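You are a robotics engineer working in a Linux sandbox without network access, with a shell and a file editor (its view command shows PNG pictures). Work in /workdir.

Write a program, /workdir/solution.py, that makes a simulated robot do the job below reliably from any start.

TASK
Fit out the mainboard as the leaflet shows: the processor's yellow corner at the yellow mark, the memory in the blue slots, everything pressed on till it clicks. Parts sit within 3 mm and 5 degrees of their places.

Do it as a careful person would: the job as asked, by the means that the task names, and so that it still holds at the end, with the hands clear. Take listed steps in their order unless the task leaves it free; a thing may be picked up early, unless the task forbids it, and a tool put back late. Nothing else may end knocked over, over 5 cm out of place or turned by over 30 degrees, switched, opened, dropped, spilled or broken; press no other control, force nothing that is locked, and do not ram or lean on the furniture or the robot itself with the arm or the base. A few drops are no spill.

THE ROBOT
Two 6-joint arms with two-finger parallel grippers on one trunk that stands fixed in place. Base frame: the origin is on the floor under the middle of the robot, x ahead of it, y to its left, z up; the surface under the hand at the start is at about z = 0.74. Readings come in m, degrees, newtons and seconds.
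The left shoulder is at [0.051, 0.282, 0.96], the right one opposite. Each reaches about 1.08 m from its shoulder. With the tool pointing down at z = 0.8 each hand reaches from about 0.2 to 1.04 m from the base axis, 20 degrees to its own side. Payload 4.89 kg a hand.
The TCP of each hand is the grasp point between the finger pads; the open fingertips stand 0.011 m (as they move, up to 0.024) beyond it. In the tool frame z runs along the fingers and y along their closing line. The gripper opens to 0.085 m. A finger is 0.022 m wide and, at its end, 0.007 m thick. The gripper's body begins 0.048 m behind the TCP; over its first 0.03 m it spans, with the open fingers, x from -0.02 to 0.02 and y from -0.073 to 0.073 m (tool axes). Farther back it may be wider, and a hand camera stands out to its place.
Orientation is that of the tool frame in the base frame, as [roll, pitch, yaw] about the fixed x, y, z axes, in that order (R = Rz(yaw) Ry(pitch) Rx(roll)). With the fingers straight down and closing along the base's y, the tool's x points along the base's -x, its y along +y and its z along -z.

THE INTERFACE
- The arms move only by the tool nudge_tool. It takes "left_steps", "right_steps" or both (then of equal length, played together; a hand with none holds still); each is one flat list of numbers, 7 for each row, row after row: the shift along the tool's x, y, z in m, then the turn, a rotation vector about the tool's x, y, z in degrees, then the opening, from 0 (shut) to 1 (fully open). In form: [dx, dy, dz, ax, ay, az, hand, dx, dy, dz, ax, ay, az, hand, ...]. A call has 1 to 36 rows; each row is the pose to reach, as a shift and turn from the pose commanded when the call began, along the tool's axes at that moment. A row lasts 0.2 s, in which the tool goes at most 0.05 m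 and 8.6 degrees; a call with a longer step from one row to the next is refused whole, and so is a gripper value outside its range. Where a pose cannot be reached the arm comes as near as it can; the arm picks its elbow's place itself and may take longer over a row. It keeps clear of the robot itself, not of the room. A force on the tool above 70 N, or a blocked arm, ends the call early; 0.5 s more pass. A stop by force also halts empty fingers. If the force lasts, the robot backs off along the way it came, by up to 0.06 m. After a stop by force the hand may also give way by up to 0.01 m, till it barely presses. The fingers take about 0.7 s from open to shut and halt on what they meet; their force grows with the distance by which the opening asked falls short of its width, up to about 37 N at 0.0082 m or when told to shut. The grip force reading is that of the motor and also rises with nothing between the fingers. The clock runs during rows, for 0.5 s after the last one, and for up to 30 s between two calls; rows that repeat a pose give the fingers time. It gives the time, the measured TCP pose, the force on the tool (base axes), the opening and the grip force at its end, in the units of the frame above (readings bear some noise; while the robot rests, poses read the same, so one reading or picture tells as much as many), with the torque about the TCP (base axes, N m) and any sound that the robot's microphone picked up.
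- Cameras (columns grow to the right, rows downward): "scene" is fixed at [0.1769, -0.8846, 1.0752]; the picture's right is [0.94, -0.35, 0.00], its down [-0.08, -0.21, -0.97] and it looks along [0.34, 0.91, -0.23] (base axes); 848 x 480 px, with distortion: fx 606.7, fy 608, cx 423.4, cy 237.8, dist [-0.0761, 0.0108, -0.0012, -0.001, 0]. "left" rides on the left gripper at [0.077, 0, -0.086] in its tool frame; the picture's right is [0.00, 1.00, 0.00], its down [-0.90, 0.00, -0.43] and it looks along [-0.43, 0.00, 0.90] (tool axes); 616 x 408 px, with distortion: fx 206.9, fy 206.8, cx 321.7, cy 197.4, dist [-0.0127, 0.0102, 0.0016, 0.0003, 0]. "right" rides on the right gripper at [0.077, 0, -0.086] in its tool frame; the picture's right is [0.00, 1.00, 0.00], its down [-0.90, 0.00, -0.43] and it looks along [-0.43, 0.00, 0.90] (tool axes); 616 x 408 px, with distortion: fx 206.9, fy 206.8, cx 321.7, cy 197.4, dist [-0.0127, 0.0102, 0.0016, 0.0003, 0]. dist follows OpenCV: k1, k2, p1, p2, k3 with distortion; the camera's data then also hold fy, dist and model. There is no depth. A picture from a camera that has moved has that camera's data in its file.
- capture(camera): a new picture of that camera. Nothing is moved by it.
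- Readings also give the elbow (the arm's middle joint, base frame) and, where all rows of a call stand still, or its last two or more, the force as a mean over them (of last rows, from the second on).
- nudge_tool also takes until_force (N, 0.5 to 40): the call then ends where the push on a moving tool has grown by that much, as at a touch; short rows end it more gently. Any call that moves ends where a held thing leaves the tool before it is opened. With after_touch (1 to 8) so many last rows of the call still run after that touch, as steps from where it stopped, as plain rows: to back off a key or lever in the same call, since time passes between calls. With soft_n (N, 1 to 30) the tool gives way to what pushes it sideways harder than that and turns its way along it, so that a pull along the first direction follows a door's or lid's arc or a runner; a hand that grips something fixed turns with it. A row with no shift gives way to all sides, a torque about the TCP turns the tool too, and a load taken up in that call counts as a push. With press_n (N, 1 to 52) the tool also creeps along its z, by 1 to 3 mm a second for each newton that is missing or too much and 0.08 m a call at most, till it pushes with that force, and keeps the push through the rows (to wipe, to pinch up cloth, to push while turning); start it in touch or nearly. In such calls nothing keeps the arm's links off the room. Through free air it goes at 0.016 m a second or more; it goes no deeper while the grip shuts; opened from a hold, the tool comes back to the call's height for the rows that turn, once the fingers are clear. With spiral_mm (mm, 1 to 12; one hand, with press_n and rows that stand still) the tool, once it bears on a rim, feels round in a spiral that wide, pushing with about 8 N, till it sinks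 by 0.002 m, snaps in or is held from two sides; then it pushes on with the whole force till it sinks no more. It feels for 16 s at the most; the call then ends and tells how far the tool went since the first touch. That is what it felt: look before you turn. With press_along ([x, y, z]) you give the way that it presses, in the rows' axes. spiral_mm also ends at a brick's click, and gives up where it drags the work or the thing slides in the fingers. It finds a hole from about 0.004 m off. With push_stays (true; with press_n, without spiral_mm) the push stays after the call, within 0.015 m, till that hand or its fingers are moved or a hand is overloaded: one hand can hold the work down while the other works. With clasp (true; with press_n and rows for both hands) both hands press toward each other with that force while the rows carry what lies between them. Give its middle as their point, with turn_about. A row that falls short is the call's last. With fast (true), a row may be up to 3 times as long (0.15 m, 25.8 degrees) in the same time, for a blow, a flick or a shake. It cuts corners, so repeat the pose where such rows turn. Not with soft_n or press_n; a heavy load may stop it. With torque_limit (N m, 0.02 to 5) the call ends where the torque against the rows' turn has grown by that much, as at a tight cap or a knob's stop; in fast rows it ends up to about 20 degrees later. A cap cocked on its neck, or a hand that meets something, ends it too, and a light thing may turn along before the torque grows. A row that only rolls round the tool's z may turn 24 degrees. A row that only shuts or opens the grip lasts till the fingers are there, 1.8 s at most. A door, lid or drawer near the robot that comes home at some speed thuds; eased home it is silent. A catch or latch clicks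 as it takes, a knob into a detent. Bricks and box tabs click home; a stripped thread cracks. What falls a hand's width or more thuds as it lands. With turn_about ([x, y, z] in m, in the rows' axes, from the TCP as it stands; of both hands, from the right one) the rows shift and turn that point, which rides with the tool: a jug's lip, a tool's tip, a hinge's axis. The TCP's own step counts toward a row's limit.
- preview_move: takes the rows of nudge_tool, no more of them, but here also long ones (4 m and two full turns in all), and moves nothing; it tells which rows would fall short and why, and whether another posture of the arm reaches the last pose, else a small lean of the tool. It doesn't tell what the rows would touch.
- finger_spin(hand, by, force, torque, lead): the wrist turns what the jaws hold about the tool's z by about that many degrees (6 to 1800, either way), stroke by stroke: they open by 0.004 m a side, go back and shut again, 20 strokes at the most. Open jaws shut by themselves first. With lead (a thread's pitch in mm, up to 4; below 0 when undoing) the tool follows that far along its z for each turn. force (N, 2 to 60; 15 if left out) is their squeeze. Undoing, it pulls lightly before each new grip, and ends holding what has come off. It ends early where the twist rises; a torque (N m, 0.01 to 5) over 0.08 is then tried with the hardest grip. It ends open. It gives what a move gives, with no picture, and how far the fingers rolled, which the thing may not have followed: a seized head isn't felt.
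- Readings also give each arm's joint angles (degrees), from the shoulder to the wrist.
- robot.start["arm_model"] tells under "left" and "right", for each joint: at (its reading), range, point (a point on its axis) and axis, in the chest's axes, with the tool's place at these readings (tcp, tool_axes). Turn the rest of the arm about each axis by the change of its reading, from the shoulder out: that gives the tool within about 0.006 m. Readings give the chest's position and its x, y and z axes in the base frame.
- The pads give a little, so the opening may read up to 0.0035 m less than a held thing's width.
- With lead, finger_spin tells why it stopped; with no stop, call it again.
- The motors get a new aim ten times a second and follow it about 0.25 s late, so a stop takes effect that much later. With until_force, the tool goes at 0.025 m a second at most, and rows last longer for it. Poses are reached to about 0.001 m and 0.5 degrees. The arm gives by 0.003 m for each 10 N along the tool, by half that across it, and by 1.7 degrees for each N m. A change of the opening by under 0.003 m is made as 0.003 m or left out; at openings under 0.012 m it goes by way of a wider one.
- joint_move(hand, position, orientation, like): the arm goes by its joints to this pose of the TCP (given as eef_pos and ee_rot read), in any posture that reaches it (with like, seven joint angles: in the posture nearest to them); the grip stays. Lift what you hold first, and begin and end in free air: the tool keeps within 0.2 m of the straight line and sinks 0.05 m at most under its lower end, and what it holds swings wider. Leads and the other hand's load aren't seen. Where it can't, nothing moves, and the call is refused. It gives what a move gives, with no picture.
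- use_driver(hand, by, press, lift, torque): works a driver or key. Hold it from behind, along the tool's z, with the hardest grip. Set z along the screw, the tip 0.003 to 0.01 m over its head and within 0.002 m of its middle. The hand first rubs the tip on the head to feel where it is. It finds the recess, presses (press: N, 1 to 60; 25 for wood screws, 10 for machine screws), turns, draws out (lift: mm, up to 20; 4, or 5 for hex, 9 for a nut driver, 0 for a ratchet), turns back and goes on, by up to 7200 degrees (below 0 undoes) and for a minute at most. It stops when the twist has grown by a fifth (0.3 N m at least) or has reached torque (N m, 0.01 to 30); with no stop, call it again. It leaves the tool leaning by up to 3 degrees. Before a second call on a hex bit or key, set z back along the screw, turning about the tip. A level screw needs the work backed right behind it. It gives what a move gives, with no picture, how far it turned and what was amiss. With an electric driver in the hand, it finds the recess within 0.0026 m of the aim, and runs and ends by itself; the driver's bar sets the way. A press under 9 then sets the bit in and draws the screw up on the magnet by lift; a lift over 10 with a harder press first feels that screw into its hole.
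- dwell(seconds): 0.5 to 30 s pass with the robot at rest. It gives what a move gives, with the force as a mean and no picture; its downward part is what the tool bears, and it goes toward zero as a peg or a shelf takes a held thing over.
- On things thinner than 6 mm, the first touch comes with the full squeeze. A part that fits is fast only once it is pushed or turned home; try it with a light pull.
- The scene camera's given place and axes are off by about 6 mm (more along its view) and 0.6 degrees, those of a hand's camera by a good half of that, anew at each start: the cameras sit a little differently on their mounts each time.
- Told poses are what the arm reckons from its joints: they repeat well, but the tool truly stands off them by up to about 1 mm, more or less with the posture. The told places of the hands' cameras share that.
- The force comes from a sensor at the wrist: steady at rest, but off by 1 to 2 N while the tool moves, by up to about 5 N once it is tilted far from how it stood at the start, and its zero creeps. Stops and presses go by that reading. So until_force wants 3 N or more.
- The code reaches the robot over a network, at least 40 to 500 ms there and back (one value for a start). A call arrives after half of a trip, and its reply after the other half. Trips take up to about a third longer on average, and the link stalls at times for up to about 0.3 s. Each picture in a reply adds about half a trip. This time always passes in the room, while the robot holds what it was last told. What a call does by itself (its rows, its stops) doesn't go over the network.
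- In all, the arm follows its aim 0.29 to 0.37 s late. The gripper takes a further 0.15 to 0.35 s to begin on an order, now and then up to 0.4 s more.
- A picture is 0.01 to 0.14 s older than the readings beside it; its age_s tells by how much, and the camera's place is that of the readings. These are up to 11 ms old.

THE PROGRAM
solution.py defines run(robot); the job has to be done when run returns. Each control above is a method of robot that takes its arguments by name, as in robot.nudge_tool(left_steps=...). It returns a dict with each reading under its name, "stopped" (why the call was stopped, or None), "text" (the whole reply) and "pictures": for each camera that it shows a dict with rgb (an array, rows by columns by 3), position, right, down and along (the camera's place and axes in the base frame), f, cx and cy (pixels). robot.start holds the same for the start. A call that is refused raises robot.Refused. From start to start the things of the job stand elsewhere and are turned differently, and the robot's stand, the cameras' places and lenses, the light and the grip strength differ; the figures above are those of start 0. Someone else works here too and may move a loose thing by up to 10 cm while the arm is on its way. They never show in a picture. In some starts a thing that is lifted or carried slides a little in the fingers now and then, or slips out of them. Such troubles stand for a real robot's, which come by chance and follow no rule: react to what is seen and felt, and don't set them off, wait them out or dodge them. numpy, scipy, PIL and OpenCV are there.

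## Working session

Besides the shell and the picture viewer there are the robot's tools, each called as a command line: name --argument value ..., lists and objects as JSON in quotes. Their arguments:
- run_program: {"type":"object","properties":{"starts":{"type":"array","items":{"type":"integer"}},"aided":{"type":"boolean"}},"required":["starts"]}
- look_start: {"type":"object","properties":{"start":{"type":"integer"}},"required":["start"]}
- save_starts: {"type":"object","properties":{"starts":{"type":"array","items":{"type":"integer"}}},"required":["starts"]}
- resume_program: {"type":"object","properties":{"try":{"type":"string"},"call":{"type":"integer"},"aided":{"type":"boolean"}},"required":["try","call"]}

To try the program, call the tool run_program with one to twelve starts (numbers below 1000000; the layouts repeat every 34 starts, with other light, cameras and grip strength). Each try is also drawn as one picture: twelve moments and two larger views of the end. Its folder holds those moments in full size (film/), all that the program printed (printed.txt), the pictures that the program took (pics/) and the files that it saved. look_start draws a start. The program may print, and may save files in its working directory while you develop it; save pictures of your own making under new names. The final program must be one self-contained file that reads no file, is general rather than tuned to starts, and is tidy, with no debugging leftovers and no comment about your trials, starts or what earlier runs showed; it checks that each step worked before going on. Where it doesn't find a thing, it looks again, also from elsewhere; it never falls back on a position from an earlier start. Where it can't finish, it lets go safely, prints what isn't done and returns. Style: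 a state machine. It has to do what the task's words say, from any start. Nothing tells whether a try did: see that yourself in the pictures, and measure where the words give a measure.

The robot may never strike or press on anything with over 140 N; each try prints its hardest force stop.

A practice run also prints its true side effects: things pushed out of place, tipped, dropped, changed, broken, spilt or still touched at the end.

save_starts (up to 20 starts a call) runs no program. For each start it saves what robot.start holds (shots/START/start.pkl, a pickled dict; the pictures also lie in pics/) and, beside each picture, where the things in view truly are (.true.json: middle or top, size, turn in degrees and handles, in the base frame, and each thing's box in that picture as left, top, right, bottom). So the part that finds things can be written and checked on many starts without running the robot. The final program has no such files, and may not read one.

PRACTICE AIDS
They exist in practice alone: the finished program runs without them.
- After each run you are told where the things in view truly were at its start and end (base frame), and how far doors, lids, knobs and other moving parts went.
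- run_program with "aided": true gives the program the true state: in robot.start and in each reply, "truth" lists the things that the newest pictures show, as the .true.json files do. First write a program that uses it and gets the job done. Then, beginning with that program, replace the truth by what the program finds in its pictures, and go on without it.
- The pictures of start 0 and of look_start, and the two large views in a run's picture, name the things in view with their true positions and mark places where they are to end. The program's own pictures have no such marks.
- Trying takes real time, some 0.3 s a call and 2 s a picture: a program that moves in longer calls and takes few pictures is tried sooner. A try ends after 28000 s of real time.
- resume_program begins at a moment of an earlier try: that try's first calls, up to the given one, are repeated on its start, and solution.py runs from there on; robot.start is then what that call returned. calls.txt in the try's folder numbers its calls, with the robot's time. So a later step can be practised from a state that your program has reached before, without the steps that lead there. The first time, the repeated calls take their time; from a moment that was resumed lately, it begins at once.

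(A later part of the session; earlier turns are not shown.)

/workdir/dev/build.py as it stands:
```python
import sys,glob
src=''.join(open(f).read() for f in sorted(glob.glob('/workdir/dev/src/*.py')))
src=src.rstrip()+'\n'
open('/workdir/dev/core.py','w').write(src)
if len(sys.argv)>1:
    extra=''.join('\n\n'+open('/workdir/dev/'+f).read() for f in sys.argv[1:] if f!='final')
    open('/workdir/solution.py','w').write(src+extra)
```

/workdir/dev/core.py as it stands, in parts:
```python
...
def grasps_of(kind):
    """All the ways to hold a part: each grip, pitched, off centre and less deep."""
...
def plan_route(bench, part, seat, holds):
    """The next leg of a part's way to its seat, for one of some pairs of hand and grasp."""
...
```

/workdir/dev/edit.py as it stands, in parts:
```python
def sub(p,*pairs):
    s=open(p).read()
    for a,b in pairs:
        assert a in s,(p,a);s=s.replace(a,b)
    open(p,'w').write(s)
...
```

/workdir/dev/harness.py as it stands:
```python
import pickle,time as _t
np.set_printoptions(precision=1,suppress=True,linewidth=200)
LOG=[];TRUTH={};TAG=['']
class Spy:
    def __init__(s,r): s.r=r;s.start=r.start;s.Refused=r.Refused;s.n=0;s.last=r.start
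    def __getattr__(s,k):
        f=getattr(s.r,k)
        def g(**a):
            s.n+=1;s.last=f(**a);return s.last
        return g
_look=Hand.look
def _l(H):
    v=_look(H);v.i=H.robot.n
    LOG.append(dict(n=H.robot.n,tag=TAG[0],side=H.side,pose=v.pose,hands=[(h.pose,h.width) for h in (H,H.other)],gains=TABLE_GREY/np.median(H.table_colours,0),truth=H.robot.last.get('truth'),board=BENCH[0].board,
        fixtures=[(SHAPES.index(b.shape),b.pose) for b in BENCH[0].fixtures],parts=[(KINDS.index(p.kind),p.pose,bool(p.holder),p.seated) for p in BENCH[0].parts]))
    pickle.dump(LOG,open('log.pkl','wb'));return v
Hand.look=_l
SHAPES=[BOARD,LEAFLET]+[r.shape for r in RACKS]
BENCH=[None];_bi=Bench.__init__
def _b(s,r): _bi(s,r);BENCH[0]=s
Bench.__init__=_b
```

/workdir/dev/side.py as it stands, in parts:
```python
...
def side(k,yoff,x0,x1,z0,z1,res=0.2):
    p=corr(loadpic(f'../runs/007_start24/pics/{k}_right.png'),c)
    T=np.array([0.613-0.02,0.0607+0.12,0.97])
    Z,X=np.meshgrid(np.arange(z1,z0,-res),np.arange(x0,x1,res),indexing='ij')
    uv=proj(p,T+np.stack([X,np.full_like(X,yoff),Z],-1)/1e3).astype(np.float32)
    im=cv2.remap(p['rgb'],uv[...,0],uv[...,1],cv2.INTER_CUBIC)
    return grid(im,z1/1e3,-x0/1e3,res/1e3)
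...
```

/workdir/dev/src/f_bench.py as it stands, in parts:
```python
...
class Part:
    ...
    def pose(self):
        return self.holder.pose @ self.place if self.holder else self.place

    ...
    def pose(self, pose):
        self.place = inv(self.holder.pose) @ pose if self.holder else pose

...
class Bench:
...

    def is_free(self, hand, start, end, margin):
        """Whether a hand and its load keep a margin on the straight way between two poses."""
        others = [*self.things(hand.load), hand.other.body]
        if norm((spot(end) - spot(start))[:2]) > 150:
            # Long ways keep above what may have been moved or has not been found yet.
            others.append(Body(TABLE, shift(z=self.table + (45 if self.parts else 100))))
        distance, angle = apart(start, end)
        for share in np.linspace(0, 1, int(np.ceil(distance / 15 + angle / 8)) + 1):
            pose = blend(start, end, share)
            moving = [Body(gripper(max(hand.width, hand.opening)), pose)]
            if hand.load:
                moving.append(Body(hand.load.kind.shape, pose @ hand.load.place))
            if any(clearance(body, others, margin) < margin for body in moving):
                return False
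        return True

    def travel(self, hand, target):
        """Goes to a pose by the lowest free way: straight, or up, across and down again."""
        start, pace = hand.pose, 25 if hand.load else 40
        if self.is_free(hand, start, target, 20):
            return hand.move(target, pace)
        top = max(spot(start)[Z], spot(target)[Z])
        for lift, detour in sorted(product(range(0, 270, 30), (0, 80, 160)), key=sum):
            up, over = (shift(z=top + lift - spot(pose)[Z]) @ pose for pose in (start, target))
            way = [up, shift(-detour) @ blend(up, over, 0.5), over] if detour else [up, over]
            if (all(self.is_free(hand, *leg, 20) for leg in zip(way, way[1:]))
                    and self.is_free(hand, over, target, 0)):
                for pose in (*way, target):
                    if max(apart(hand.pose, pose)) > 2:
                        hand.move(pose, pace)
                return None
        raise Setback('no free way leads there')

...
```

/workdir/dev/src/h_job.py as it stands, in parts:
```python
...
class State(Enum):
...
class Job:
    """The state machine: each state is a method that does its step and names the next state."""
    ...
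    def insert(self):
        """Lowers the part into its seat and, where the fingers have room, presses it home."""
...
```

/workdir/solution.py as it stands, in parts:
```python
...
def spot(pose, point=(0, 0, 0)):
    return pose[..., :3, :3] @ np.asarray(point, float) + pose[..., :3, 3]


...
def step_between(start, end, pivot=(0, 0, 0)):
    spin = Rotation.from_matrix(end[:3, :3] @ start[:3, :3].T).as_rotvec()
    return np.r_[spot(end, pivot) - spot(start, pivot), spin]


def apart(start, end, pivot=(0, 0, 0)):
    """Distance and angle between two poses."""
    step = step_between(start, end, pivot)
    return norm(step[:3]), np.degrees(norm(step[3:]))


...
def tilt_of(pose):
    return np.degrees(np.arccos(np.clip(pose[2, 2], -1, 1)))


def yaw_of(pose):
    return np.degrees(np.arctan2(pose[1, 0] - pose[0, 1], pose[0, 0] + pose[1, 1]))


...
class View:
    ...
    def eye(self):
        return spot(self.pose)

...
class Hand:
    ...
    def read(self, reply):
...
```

```bash
cd /workdir/dev/src; cat h_job.py
```

```text
# ---------------------------------------------------------------------------------- the job

TOUCH, NUDGE, PRESS, PUSH = 5, 9, 28, 34    # newtons
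# Hand poses over the board (the left hand's; the right's are mirrored): place, roll, pitch, yaw.
CALIBRATION_POSES = [(30, 0, 90, 20, 0, 0), (20, 30, 75, 0, 0, 60), (10, 0, 80, 0, 0, 0),
                     (20, -30, 75, 0, 0, -60), (0, 0, 90, 0, -20, 0), (30, -10, 85, -30, 0, 0)]
SURVEY_PLACES = [(-133, 130), (7, 150), (127, 150), (127, 320), (7, 320), (-133, 320)]
# Where around its seat a part that does not go in is tried.
FEELERS = [(0, 0), (0.9, 0), (-0.9, 0), (0, 0.9), (0, -0.9)]
RESTING = doubt((8, 8, 0.25), (0.2, 0.2, 15))


class State(Enum):
    FIND_BOARD = auto()
    CALIBRATE = auto()
    SURVEY = auto()
    CHOOSE = auto()
    LOCATE = auto()
    PICK = auto()
    MEASURE = auto()
    SET_DOWN = auto()
    HAND_OVER = auto()
    INSERT = auto()
    PUSH_HOME = auto()
    RECOVER = auto()
    FINISH = auto()
    DONE = auto()


class Job:
    """The state machine: each state is a method that does its step and names the next state."""

    PATIENCE = 9    # setbacks that are borne on one part

    def __init__(self, robot):
        self.troubles = (Setback, robot.Refused)
        self.bench = Bench(robot)
        self.todo = [(kind, seat) for kind in KINDS for seat in kind.seats]
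        self.part = self.seat = self.route = self.source = None
        self.views, self.tried, self.setbacks = [], [], 0

    def run(self):
        state = State.FIND_BOARD
        while state is not State.DONE:
            try:
                state = getattr(self, state.name.lower())()
            except self.troubles as trouble:
                print(f'{self.part.kind.name if self.part else "survey"}, {state.name}: {trouble}')
                self.setbacks += 1
                state = State.RECOVER if self.setbacks <= self.PATIENCE else State.FINISH

    # -- getting to know the bench

    def find_board(self):
        bench, views = self.bench, []
        for hand in bench.hands:
            hand.move(shift(z=max(1070 - spot(hand.pose)[Z], 0)) @ hand.pose)
        for x, y in ((520, 230), (680, 200), (420, 160), (600, 330)):
            for hand in bench.hands:
                hand.move(shift(x + 15 * self.setbacks, hand.outward * y, 1070))
            views = views[-2:] + [hand.look() for hand in bench.hands]
            fits = search(BOARD, views, [], (600, 0), 350, attitudes(), [bench.table])
            if fits and fits[0].quality > 0.13:
                bench.board = levelled(fits[0].pose)
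                bench.fixtures, bench.parts = [Body(BOARD, bench.board)], []
                return State.CALIBRATE
        raise Setback('the mainboard is not in sight')

    def calibrate(self):
        """Measures each camera's mount on the board, and ties both arms to the board."""
        bench = self.bench
        for hand in bench.hands:
            bench.rest(hand.other)
            views = []
            for pose in np.multiply(CALIBRATION_POSES, [1, hand.outward] * 3):
                bench.travel(hand, bench.board @ shift(*pose[:3]) @ turn('xyz', pose[3:]))
                views.append(hand.look())
            mount, board = calibrate(views, bench.board)
            if hand is bench.hands[0]:
                bench.board = board
            hand.mount, hand.frame = hand.mount @ mount, bench.board @ inv(board) @ hand.frame
        bench.table = spot(bench.board)[Z] - BOARD_HEIGHT
        bench.fixtures = [Body(BOARD, bench.board)]
        return State.SURVEY

    def overview(self, offset=(0, 0, 0)):
        """Pictures of the whole bench."""
        bench, views = self.bench, []
        for hand in bench.hands[::-1]:
            bench.rest(hand.other)
            hand.opening = SPAN
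            for x, y in SURVEY_PLACES:
                pose = bench.board @ shift(x, hand.outward * y, 185) @ shift(*offset)
                if hand.reaches(pose):
                    bench.travel(hand, pose)
                    views.append(hand.look())
        return views

    def survey(self):
        """Finds the leaflet, the racks with their parts, and the parts that lie loose."""
        racked = {kind for rack in RACKS for kind, _ in rack.stock}
        missing = [LEAFLET, *RACKS[::-1], *(kind for kind, _ in self.todo if kind not in racked)]
        for offset in ((0, 0, 0), (-50, 60, -20), (-25, -60, 30)):
            views = self.overview(offset)
            missing = [thing for thing in missing if not self.discover(thing, views)]
            if not missing:
                return State.CHOOSE
        raise Setback('some things are not in sight')

    def discover(self, thing, views):
        bench = self.bench
        centre, reach, ways, least = spot(bench.board), (350, 480), attitudes(), 0.23
        if thing is LEAFLET:
            shape, centre, reach = LEAFLET_FOOT, centre + [270, 0, 0], (140, 350)
            ways = [way for way in ways if abs(yaw_of(way)) < 40]
        elif thing in RACKS:
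            shape = thing.stocked
        else:
            shape, least = thing.shape, thing.quality
            ways = attitudes(max(thing.symmetry, thing.lookalikes))
        fits = search(shape, views, bench.things(), centre, reach, ways, [bench.table])
        if not fits or fits[0].quality < least:
            return False
        pose = shift(*spot(fits[0].pose)[:2], bench.table) @ turn('z', yaw_of(fits[0].pose))
        if thing is LEAFLET:
            bench.fixtures.append(Body(LEAFLET, pose))
        elif thing in RACKS:
            bench.fixtures.append(Body(thing.shape, pose))
            bench.parts += [Part(kind, pose @ shift(*place)) for kind, place in thing.stock]
        else:
            bench.parts.append(Part(thing, right_way_round(thing, pose, views, bench.things())))
        return True

    # -- finding the next part

    def choose(self):
        if not self.todo:
            return State.FINISH
        kind, place = self.todo[0]
        self.seat = self.bench.board @ shift(*place)
        self.part = min((part for part in self.bench.parts if part.kind is kind and not part.seated),
                        key=lambda part: norm(part.middle - spot(self.seat)))
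        self.source, self.tried, self.setbacks = self.part.pose, [], 0
        return State.LOCATE

    def locate(self):
        part = self.part
        for guess in self.guesses():
            self.views = self.look_around(spot(guess, part.kind.shape.middle), 55, 85)
            fit = self.fit_at(guess, self.views)
            if fit.quality > part.kind.quality and apart(fit.pose, guess)[0] < 14:
                part.pose = right_way_round(part.kind, fit.pose, self.views, self.bench.things(part))
                return State.PICK
        raise Setback('it is not in sight')

    def guesses(self):
        """Poses that the part may have: as last known, then as found in ever wider searches."""
        yield self.part.pose
        yield from self.finds(self.views, self.part.middle, 110)
        for place in (self.part.middle, spot(self.source)):
            yield from self.finds(self.look_around(place, 90, 150), place, 170)
        yield from self.finds(self.overview(), spot(self.bench.board), (350, 480))

    def finds(self, views, centre, reach):
        """The likeliest poses of the part around a place, standing or fallen."""
        kind, others, table = self.part.kind, self.bench.things(self.part), self.bench.table
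        symmetry = max(kind.symmetry, kind.lookalikes)
        if kind.stands:
            fits = search(kind.shape, views, others, centre, reach, attitudes(symmetry), [table])
            yield from (fit.pose for fit in fits[:1] if fit.quality > 1.3 * kind.quality)
        fits = search(kind.shape, views, others, centre, reach, attitudes(symmetry, fallen=True),
                      table + np.array([0, 6, 13, 22]))
        fits = [fit for fit in fits if fit.quality > 0.7 * kind.quality]
        elsewhere = [fit for fit in fits if apart(fit.pose, fits[0].pose, kind.shape.middle)[0] > 15]
        yield from (fit.pose for fit in fits[:1] + elsewhere[:1])

    def look_around(self, point, spread, height):
        """Pictures of a place from three sides, by the nearer hand."""
        bench, views = self.bench, []
        hand = min(bench.hands, key=lambda hand: norm(hand.shoulder - point))
        bench.rest(hand.other)
        hand.opening = SPAN
        places = [point + [x, hand.outward * y, height]
                  for x, y in ((40 + spread / 2, spread), (40 + spread / 2, -spread), (50 - spread, 0))]
        for place in places:
            for up, back in sorted(product(range(0, 150, 20), range(0, 240, 30)), key=sum):
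                pose = shift(*place + [-back, 0, up])
                if hand.reaches(shift(z=40) @ pose) and bench.is_free(hand, pose, pose, 22):
                    bench.travel(hand, pose)
                    views.append(hand.look())
                    break
        return views

    def fit_at(self, guess, views):
        """Fits the part near a guess; as standing upright unless the pictures clearly say no."""
        shape, others = self.part.kind.shape, self.bench.things(self.part)
        free = refine(shape, guess, views, others)
        if tilt_of(guess) > 12:
            return free
        pose = levelled(guess)
        ground = max(body.top_under(spot(pose, (0, 0, 5))) for body in others)
        if abs(ground - pose[Z, 3]) < 2.8:
            pose[Z, 3] = ground
        upright = refine(shape, pose, views, others, (pose, RESTING))
        if apart(upright.pose, free.pose, shape.middle)[0] > 1.5:
            pose = shift(*spot(free.pose)[:2], pose[Z, 3]) @ turn('z', yaw_of(free.pose))
            upright = max(upright, refine(shape, pose, views, others, (pose, RESTING)), key=quality)
        return upright if 1.3 * upright.quality > free.quality else free

    # -- taking it

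    def pick(self):
        part, bench = self.part, self.bench
        grasps = [grasp._replace(cost=grasp.cost + sum(
            1.0 + 0.7 * np.allclose(grasp.hold[:3, :3], old.hold[:3, :3])
            for old in self.tried[1:] if old.width == grasp.width)) for grasp in grasps_of(part.kind)]
        self.route = plan_route(bench, part, self.seat, list(product(bench.hands, grasps)))
        if not self.route:
            raise Setback('the fingers cannot get at it')
        stand = self.route.start
        self.source = part.pose = stand.pose
        self.tried.append(stand.grasp)
        if len(self.tried) > self.PATIENCE:
            return State.FINISH
        bench.rest(stand.hand.other)
        self.aim(stand)
        self.seize(stand)
        if stand.hand.feel(30, 18, (0, 0, 1), slow=0):
            part.hand_to(None)
            raise Setback('it does not come free')
        return State.MEASURE

    def aim(self, stand):
        """Brings the open hand before the part, and makes sure that the part is still there."""
        hand, part, others = stand.hand, self.part, self.bench.things(self.part)
        hand.opening = stand.opening
        self.bench.travel(hand, part.pose @ stand.grasp.hold @ shift(z=APPROACH))
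        prior = part.pose, doubt((0.25, 0.5, 0.05), 0.1, hand.pose)
        fit = refine(part.kind.shape, part.pose, [hand.look()], others, prior, (2.0, 1.0))
        if fit.quality < 0.4 * part.kind.quality and not part.holder:
            raise Setback('it is no longer where it was seen')
        if apart(fit.pose, part.pose)[0] < 2:
            part.pose = fit.pose
        hand.settle(part.pose @ stand.grasp.hold @ shift(z=APPROACH))

    def seize(self, stand):
        hand, width = stand.hand, stand.grasp.width
        target = self.part.pose @ stand.grasp.hold
        if hand.feel(APPROACH, TOUCH, -target[:3, Z], slow=14):
            if apart(hand.pose, target)[0] > 2:
                raise Setback('the fingers met something on their way')
            hand.move(shift(z=fingertip(width) - fingertip(stand.opening) + 0.3) @ hand.pose)
        hand.grip(0)
        if not -2.2 < hand.width - width < 2.6:
            raise Setback(f'the fingers closed to {hand.width:.1f} mm instead of {width} mm')
        self.part.hand_to(hand)

    def measure(self):
        """Holds the part over the board, where both cameras see how it sits in the fingers."""
        part, bench = self.part, self.bench
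        hand, shape, side = part.holder, part.kind.shape, -part.holder.outward
        station = bench.board @ shift(-65, 0, 105)
        facing = turn('z', side * (35 if hand.width < 15 and shape.radius > 40 else 55))
        pose = station @ facing @ shift(*-spot(part.place, shape.middle))
        while not bench.is_free(hand, pose, pose, 12) and pose[Z, 3] < bench.table + 300:
            station, pose = shift(z=15) @ station, shift(z=15) @ pose
        bench.travel(hand, pose)
        hand.other.opening = 15
        bench.travel(hand.other, station @ shift(40, side * 100, -15) @ turn('x', -side * 40)
                     @ shift(z=fingertip(0)))
        views = [hand.look(), hand.other.look()]
        held = register(views[0], bench.board) @ hand.pose
        register(views[1], bench.board)
        bench.rest(hand.other)

        play = doubt((3, 0.15, 4), (0.4, 6, 0.15), held)
        starts = [held @ stepped(part.place, [0, 0, -slide, 0, swing, 0], shape.middle)
                  for slide, swing in product((0, 5, 10, -4), (0, -0.25, 0.25))]
        fit = max((refine(shape, start, views, [], (start, play)) for start in starts), key=quality)
        self.route = None
        if fit.quality > 0.6 * part.kind.quality:
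            part.place = inv(held) @ right_way_round(part.kind, fit.pose, views, [])
            hold = hand, Grasp(inv(part.place), hand.width, 0)
            self.route = plan_route(bench, part, self.seat, [hold])
        if not self.route:
            self.lay_down()
            raise Setback('it does not sit well in the fingers')
        if self.route.final:
            return State.INSERT
        return State.HAND_OVER if self.route.taker else State.SET_DOWN

    # -- changing the grasp

    def set_down(self):
        goal = self.route.goal
        self.bench.travel(goal.hand, shift(z=20) @ goal.pose @ goal.grasp.hold)
        if not goal.hand.feel(24, TOUCH):
            raise Setback('it does not meet the table')
        self.let_go(goal.hand, goal.opening)
        self.source = self.part.pose = goal.pose
        return State.LOCATE

    def lay_down(self):
        """Puts whatever the hand holds on a bare spot of the table, whichever way up."""
        part, hand = self.part, self.part.holder
        self.bench.rest(hand.other)
        self.bench.travel(hand, shift(z=130) @ free_patch(self.bench, part))
        hand.feel(115, TOUCH, slow=36)
        self.let_go(hand, hand.width + 14)

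    def hand_over(self):
        giver, taker = self.route.goal, self.route.taker
        self.bench.travel(giver.hand, giver.pose @ giver.grasp.hold)
        taker.hand.opening = taker.opening
        self.bench.travel(taker.hand, self.part.pose @ taker.grasp.hold @ shift(z=2 * APPROACH))
        taker.hand.move(self.part.pose @ taker.grasp.hold @ shift(z=APPROACH))
        self.aim(taker)
        self.seize(taker)
        self.let_go(giver.hand, giver.opening, 2 * APPROACH)
        self.bench.rest(giver.hand)
        return State.MEASURE

    @staticmethod
    def let_go(hand, opening, distance=APPROACH):
        if hand.load:
            hand.load.hand_to(None)
        hand.grip(opening)
        hand.feel(distance, 20, hand.pose[:3, Z], slow=0)

    # -- fitting it

    def insert(self):
        """Lowers the part into its seat and, where the fingers have room, presses it home."""
        part, goal = self.part, self.route.goal
        hand, kind = goal.hand, part.kind
        seated = shift(z=-kind.catch) @ goal.pose
        self.bench.travel(hand, shift(z=kind.rim + 14) @ seated @ goal.grasp.hold)
        home = inv(register(hand.look(), self.bench.board)) @ seated @ goal.grasp.hold
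        clicks = hand.clicks
        for x, y in FEELERS if self.setbacks else FEELERS[:1]:
            hand.settle(shift(x, y, kind.rim + 7) @ home)
            if not hand.feel(kind.rim + 14, TOUCH if kind.sunken else NUDGE):
                raise Setback('it does not meet its seat')
            height = spot(hand.pose)[Z] - spot(home)[Z]
            if height < kind.catch + 1.5 or hand.clicks > clicks:
                break
            hand.move(shift(z=8) @ hand.pose)
        else:
            raise Setback(f'it stands {height:.1f} mm above its seat')
        if not kind.sunken:
            hand.feel(max(height, 0) + 14, PRESS)
        self.let_go(hand, goal.opening)
        self.source = part.pose = seated
        return self.tick_off() if kind.clicks and hand.clicks > clicks else State.PUSH_HOME

    def push_home(self):
        """Presses the part on with the shut fingers; without a click, touch and sight decide."""
        part, hand, kind = self.part, self.route.goal.hand, self.part.kind
        others, clicks, heights = self.bench.things(part), hand.clicks, []
        hand.grip(0)
        for x, y in kind.push_at:
            top = Body(kind.shape, shift()).top_under(np.array([x, y, 200.0]))
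            holds = [(hand, Grasp(shift(x, y, top) @ turn('z', yaw) @ lean @ shift(z=fingertip(0)), 0, 0))
                     for yaw in (45, 135, 225, 315) for lean in (shift(), turn('y', -15) @ shift(10))]
            stands = cheapest(holds, [Site([shift(z=1) @ part.pose], [1], others)])
            if not stands:
                raise Setback('the fingers cannot get at it to press it')
            home = part.pose @ stands[0][0].grasp.hold
            self.bench.travel(hand, shift(z=kind.rim + 6) @ home)
            hand.feel(kind.rim + 12, TOUCH)
            if spot(hand.pose)[Z] - spot(home)[Z] < kind.catch + 2:
                hand.feel(kind.catch + 16, PUSH if kind.clicks else PRESS / 2)
            heights.append(spot(hand.pose)[Z] - spot(home)[Z])
            hand.move(shift(z=APPROACH) @ home)
            if kind.clicks and hand.clicks > clicks:
                return self.tick_off()
        view = hand.look()
        register(view, self.bench.board)
        fit = refine(kind.shape, part.pose, [view], others, (part.pose, RESTING))
        distance, angle = apart(fit.pose, part.pose)
        if max(np.abs(heights)) > 1.0 or distance > 2 or angle > 3:
            raise Setback(f'it is {max(heights):.1f} mm above and {distance:.1f} mm beside its place')
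        return self.tick_off()

    def tick_off(self):
        self.part.seated = True
        self.todo.pop(0)
        return State.CHOOSE

    # -- when things go wrong, and at the end

    def recover(self):
        """Frees the empty hands, and takes the part up again from wherever it is now."""
        part = self.part
        for hand in self.bench.hands:
            if not hand.load and spot(hand.pose)[Z] < self.bench.table + 240:
                self.let_go(hand, max(hand.opening, hand.width + 5 * (hand.opening == 0)))
        if not part:
            return State.FIND_BOARD
        if part.holder:
            self.bench.rest(part.holder.other)
            part.holder.feel(25, 18, (0, 0, 1), slow=0)
            return State.MEASURE
        drift = part.middle - spot(self.source, part.kind.shape.middle)
        part.pose = shift(*drift[:2]) @ self.source
        return State.LOCATE

    def finish(self):
        """Lets go of what is still held, takes the hands clear and tells what is left undone."""
        for hand in sorted(self.bench.hands, key=lambda hand: bool(hand.load)):
            try:
                if hand.load:
                    self.lay_down()
                self.bench.rest(hand)
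            except self.troubles as trouble:
                print(f'the {hand.side} hand stays where it is: {trouble}')
        if self.todo:
            print('not fitted:', ', '.join(kind.name for kind, _ in self.todo))
        else:
            print('the mainboard is fitted out')
        return State.DONE


def run(robot):
    Job(robot).run()
```

```bash
cd /workdir/dev; cat viz.py; cat py; cat edit.py
```

```text
import pickle,glob,json,os
from core import *
np.set_printoptions(precision=2,suppress=True,linewidth=200)
def pic(f):
    p=json.load(open(f[:-4]+'.json'));p['rgb']=cv2.imread(f)[:,:,::-1].copy();return p
class Run:
    def __init__(s,d):
        d=sorted(glob.glob(f'/workdir/runs/{d}'+('' if '_' in d else '*')))[0];s.d=d
        s.log=pickle.load(open(d+'/log.pkl','rb'))
        F=sorted([f for f in glob.glob(d+'/pics/*.png') if int(os.path.basename(f).split('_')[0])>0],key=lambda f:int(os.path.basename(f).split('_')[0]))
        F=F[len(F)-len(s.log):] if len(F)>len(s.log) else F
        s.name=d.split('start')[-1]
        s.e={int(os.path.basename(f).split('_')[0]):(f,l) for f,l in zip(F,s.log)};s.c={};s.ids=list(s.e)
    def __getitem__(s,i):
        if i not in s.c:
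            f,l=s.e[i];v=View(pic(f),l['pose'].copy(),l['gains'],[Body(gripper(round(min(w,85))),p) for p,w in l['hands']]);v.l=l;v.i=i;s.c[i]=v
        return s.c[i]
    def tag(s,t,side=None): return [s[i] for i in s.ids if s.e[i][1]['tag']==t and side in(None,s.e[i][1]['side'])]
def runs(p): return [Run(os.path.basename(d)) for d in sorted(glob.glob(f'/workdir/runs/{p}_*'),key=lambda d:int(d.split('start')[-1]))]
SHAPES=[BOARD,LEAFLET]+[r.shape for r in RACKS]
import time
def draw(v,bodies,at=None,half=None,size=450,col=(255,0,255),raw=False,blockers=()):
    if at is None: c=v.size/2;hx,hy=v.size/2
    else: c=v.project(np.array([at]))[0];hx=hy=half/v.grain(at)
    k=size/2/hx;M=np.array([[k,0,k*(hx-c[0])],[0,k,k*(hy-c[1])]])
    im=cv2.warpAffine(v.rgb,M,(size,int(2*hy*k)),flags=cv2.INTER_CUBIC);im=np.ascontiguousarray((255*np.clip(im/255,0,1)**.75).astype(np.uint8))
    for b in bodies:
        eye=spot(inv(b.pose),v.eye)
        if (b.shape.tones==TONE['other']).all() or raw:
            P,T,A,B=b.shape.edges;s=P-eye;P=P[np.sum(s*A,1)*np.sum(s*B,1)<0]
            P=P[b.shape.cast(eye,P)[0]>norm(P-eye,axis=1)-.5]
        else:
            P=b.shape.outline(eye,0.5).points;P=P[~hidden(v.eye,carry(b.pose,P),[*v.hands,*blockers])]
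        P=carry(b.pose,P);P=P[carry(inv(v.pose),P)[:,2]>5]
        for u in v.project(P)@M[:,:2].T+M[:,2]:
            if abs(u).max()<5000: cv2.circle(im,tuple(np.round(u*16).astype(int)),12,col,-1,cv2.LINE_AA,4)
    cv2.putText(im,str(getattr(v,'i','')),(3,14),0,.5,(255,255,0),1)
    return im
def sheet(ims,cols):
    H=max(i.shape[0] for i in ims);W=max(i.shape[1] for i in ims)
    ims=[cv2.copyMakeBorder(i,0,H-i.shape[0],0,W-i.shape[1],0) for i in ims]
    while len(ims)%cols: ims.append(ims[0]*0)
    cv2.imwrite('/tmp/m.png',np.vstack([np.hstack(ims[i:i+cols]) for i in range(0,len(ims),cols)])[:,:,::-1])
def plane(v,T,u,w,k=6,tick=5):
    """rectified picture of the xy plane of frame T (x right, y up) with ticks"""
    a,b=np.meshgrid(np.arange(u[0],u[1],1/k),np.arange(w[1],w[0],-1/k))
    uv=v.project(carry(T,np.c_[a.ravel(),b.ravel(),a.ravel()*0])).reshape(*a.shape,2).astype(np.float32)
    im=np.ascontiguousarray((255*np.clip(cv2.remap(v.rgb,uv,None,cv2.INTER_CUBIC)/255,0,1)**.7).astype(np.uint8))
    xs=[x for x in range(int(u[0]),int(u[1])) if x%tick==0];ys=[y for y in range(int(w[0]),int(w[1])) if y%tick==0]
    for x in xs:
        for y in ys: cv2.circle(im,(round((x-u[0])*k),round((w[1]-y)*k)),1 if x%(2*tick)==0 and y%(2*tick)==0 else 0,(255,0,255),-1)
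        if x%(2*tick)==0: cv2.putText(im,str(x),(int((x-u[0])*k)-8,10),0,.35,(255,255,0),1)
    for y in ys:
        if y%(2*tick)==0: cv2.putText(im,str(y),(0,int((w[1]-y)*k)+4),0,.35,(255,255,0),1)
    return im
if os.path.exists('/tmp/m.png'): os.remove('/tmp/m.png')
NAMES={k.name:k for k in KINDS};NAMES['blue network card']=NETWORK_CARD;NAMES['red video card']=VIDEO_CARD
def tpose(t):
    k=NAMES[t['name']];P=turn('z',t['yaw']+90);m=k.shape.middle.copy()
    if k is PROCESSOR_SINK: m[2]=18
    return shift(*(np.array(t['centre'])*1e3-spot(P,m)))@P
def truths(vs):
    T=[]
    for v in vs:
        for t in v.l['truth'] or []:
            if t['name'] in NAMES and not any(t['name']==u['name'] and norm(np.subtract(t['centre'],u['centre']))<.008 for u in T): T.append(t)
    return [(NAMES[t['name']],tpose(t),t['tilt']) for t in T]
RPOS=[(-150,-234),(20,-336),(60,256),(-115,255)]
def tboard(R):
    P=[p for k,p,_ in truths([R[i] for i in R.ids[:2]]) if k is VIDEO_CARD]
    c=[t for i in R.ids[:2] for t in R.e[i][1]['truth'] if t['name']=='red video card'][0]['centre']
    return shift(c[0]*1e3+89,c[1]*1e3-262.8,759.6)
def tfix(R):
    b=tboard(R);return [Body(BOARD,b)]+[Body(r.shape,b@shift(*p,-19.6)) for r,p in zip(RACKS,RPOS)]
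def err(k,p,q):
    n=max(k.symmetry,k.lookalikes);d=spot(p,k.shape.middle)-spot(q,k.shape.middle)
    return np.r_[d,tilt_of(p),(yaw_of(p)-yaw_of(q)+180/n)%(360/n)-180/n]
def cases(p='010'):
    for R in runs(p):
        if not R.tag('survey'): continue
        fx=tfix(R)+[Body(TABLE,shift(z=740))]
        for n,k in NAMES.items():
            vs=R.tag(n if 'card' not in n else 'security module')[:3]
            if not vs or n in('network card','video card'): continue
            T=truths(vs[-1:]);aim=spot(vs[-1].l['hands'][0][0]);c=[t for t in T if t[0] is k]
            if not c: continue
            _,P,tilt=min(c,key=lambda t:norm((spot(t[1])-aim)[:2]))
            if tilt>3 or (k is NARROW_SINK and R.name in('14','32')): continue
            yield R,k,P,vs,fx+[Body(kk.shape,p) for kk,p,_ in T if p is not P]
class Fake:
    start=pickle.load(open('../shots/0/start.pkl','rb'))
def bench_of(R):
    B=Bench(Fake);B.board=tboard(R);B.fixtures=tfix(R);L=pickle.load(open(R.d+'/leaf.pkl','rb'));B.fixtures.append(Body(LEAFLET,shift(*spot(L)[:2],740)@turn('z',yaw_of(L))))
    for r,F in zip(RACKS,B.fixtures[1:]): B.parts+=[Part(k,F.pose@shift(*p)) for k,p in r.stock]
    B.parts+=[Part(k,shift(*spot(p)[:2],740)@turn('z',yaw_of(p))) for k,p,_ in truths(R.tag('survey')) if k in(FAN,PROCESSOR_SINK,NARROW_SINK,SQUARE_SINK)]
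    for h in B.hands: h.reading=shift(420,h.outward*480,1000)
    return B
def desc(s):
    if s is None or s.pose is None: return '-'
    at=s.pose@s.grasp.hold;return '%s(w%.0f o%.0f y%.0f t%.0f c%.1f+%.1f)'%(s.hand.side[0],s.grasp.width,s.opening,yaw_of(at),tilt_of(at),s.cost,s.grasp.cost)
def rdesc(r): return 'NONE' if not r else desc(r.start)+('=>' if r.final else '->')+desc(r.goal)+(' taker '+desc(r.taker) if r.taker else '')
#!/bin/bash
rm -f /tmp/m.png; cd /workdir/dev; python3 build.py; (echo "from viz import *"; cat) > _tmp.py; OMP_NUM_THREADS=1 OPENBLAS_NUM_THREADS=1 python3 _tmp.py "$@"
def sub(p,*pairs):
    s=open(p).read()
    for a,b in pairs:
        assert a in s,(p,a);s=s.replace(a,b)
    open(p,'w').write(s)
def between(p,a,b,new):
    s=open(p).read();i=s.index(a);j=s.index(b,i+1) if b else len(s)
    open(p,'w').write(s[:i]+new+s[j:])
```

```bash
cd /workdir/dev; cat > trace.py <<'EOF'
import traceback
_F=open('trace.txt','w');JOB=[None]
def T(*a):
    r=BENCH[0].hands[0].robot;print('%4d %6.0f'%(r.n,r.last['time']),*a,file=_F,flush=True)
def B(p):
    b=BENCH[0].board;p=inv(b)@p if b is not None else p
    return '[%.1f %.1f %.1f y%.1f t%.1f]'%(*spot(p),yaw_of(p),tilt_of(p))
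def _desc(s):
    if s is None or s.pose is None: return '-'
    at=s.pose@s.grasp.hold;return '%s(w%.1f o%.0f y%.0f t%.0f c%.1f+%.1f)'%(s.hand.side[0],s.grasp.width,s.opening,yaw_of(at),tilt_of(at),s.cost,s.grasp.cost)
def _truth(J):
    if not J.part: return ''
    r=BENCH[0].hands[0].robot;L=[t for t in r.last.get('truth') or [] if J.part.kind.name in t['name']]
    if not L: return ''
    t=min(L,key=lambda t:norm(np.array(t['centre'])*1e3-J.part.middle))
    return 'truth-mine %s yaw %.1f tilt %.1f'%(np.array(t['centre'])*1e3-J.part.middle,t['yaw']+90,t['tilt'])
def _wrap_state(name):
    f=getattr(Job,name)
    def g(J):
        JOB[0]=J;TAG[0]=name;c=_t.process_time();T('==',name,J.part.kind.name if J.part else '')
        try: return f(J)
        except Exception as e:
            T('!!',repr(e),'' if isinstance(e,Setback) else traceback.format_exc(),[B(h.pose) for h in J.bench.hands]);raise
        finally:
            if name!='choose': T('   end cpu %.1f'%(_t.process_time()-c),B(J.part.pose) if J.part else '',_truth(J))
    setattr(Job,name,g)
for _s in State:
    if _s is not State.DONE: _wrap_state(_s.name.lower())
def _wrap(owner,name,say):
    f=getattr(owner,name) if owner else globals()[name]
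    def g(*a,**k):
        r=f(*a,**k);s=say(r,*a,**k)
        if s: T('  ',name,s)
        return r
    if owner: setattr(owner,name,g)
    else: globals()[name]=g
import sys as _sys
_wrap(None,'plan_route',lambda r,*a:'NONE' if not r else _desc(r.start)+('=>' if r.final else '->')+_desc(r.goal)+(' taker '+_desc(r.taker) if r.taker else ''))
_wrap(None,'search',lambda r,*a:' '.join('%s q%.2f'%(B(f.pose),f.quality) for f in r[:1]) or 'nothing')
_wrap(None,'refine',lambda r,sh,p,*a,**k:'%s q%.2f moved %.1f %.1f'%(B(r.pose),r.quality,*apart(r.pose,p,sh.middle)) if _sys._getframe(2).f_code.co_name in dir(Job) else '')
_wrap(None,'calibrate',lambda r,*a:'mount %s board %s'%(step_between(np.eye(4),r[0])*[1,1,1,57.3,57.3,57.3],spot(r[1])))
_wrap(None,'register',lambda r,v,b:'%s'%(spot(r@b)-spot(b)))
_wrap(Hand,'feel',lambda r,h,d,f,*a,**k:'%s %.0f %gN -> %s %s F%s w%.1f clicks %d'%(h.side[0],d,f,r,B(h.pose),h.force,h.width,h.clicks))
_wrap(Hand,'grip',lambda r,h,o:'%s %.1f -> %.1f F%s'%(h.side[0],o,h.width,h.force))
_m=Job.measure
def _measure(J):
    p0=J.part.place;h=J.part.holder
    try: return _m(J)
    finally:
        if J.part.holder: T('   inhand change',step_between(p0,J.part.place,J.part.kind.shape.middle)*[1,1,1,57.3,57.3,57.3],'q',getattr(J,'q',None))
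Job.measure=_measure
def run(robot):
    J=Job(Spy(robot))
    if 'PRE' in globals(): PRE(J)
    J.run();r=J.bench.hands[0].robot;print('calls',r.n,'time',r.last['time'])
EOF
python3 - <<'EOF'
import sys;sys.path.insert(0,'/workdir/dev')
from edit import *
sub('/workdir/dev/src/h_job.py',
("""        grasps = [grasp._replace(cost=grasp.cost + sum(
            1.0 + 0.7 * np.allclose(grasp.hold[:3, :3], old.hold[:3, :3])
            for old in self.tried[1:] if old.width == grasp.width)) for grasp in grasps_of(part.kind)]
        self.route = plan_route(bench, part, self.seat, list(product(bench.hands, grasps)))
""","""        holds, nearer = [], bench.nearer_hand(part.middle)
        for hand, grasp in product(bench.hands, grasps_of(part.kind)):
            failures = sum(1.0 + 0.7 * np.allclose(grasp.hold[:3, :3], old.hold[:3, :3])
                           for old in self.tried[1:] if old.width == grasp.width)
            holds.append((hand, grasp._replace(cost=grasp.cost + failures + (hand is not nearer))))
        self.route = plan_route(bench, part, self.seat, holds)
"""),
("hand = min(bench.hands, key=lambda hand: norm(hand.shoulder - point))","hand = bench.nearer_hand(point)"),
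("        self.route = None\n        if fit.quality > 0.6","        self.route = None;self.q=round(fit.quality,2)\n        if fit.quality > 0.6"))
sub('/workdir/dev/src/f_bench.py',
("    def is_free(self","    def nearer_hand(self, point):\n        return min(self.hands, key=lambda hand: norm(hand.shoulder - point))\n\n    def is_free(self"),
("            if (all(self.is_free(hand, *leg, 20) for leg in zip(way, way[1:]))\n","            if (all(map(hand.reaches, way[1:]))\n                    and all(self.is_free(hand, *leg, 20) for leg in zip(way, way[1:]))\n"))
EOF
python3 build.py harness.py trace.py; python3 -c "import ast;ast.parse(open('/workdir/solution.py').read())"; ls ../runs | tail -3
```

```text
010_start27
010_start32
010_start4
```

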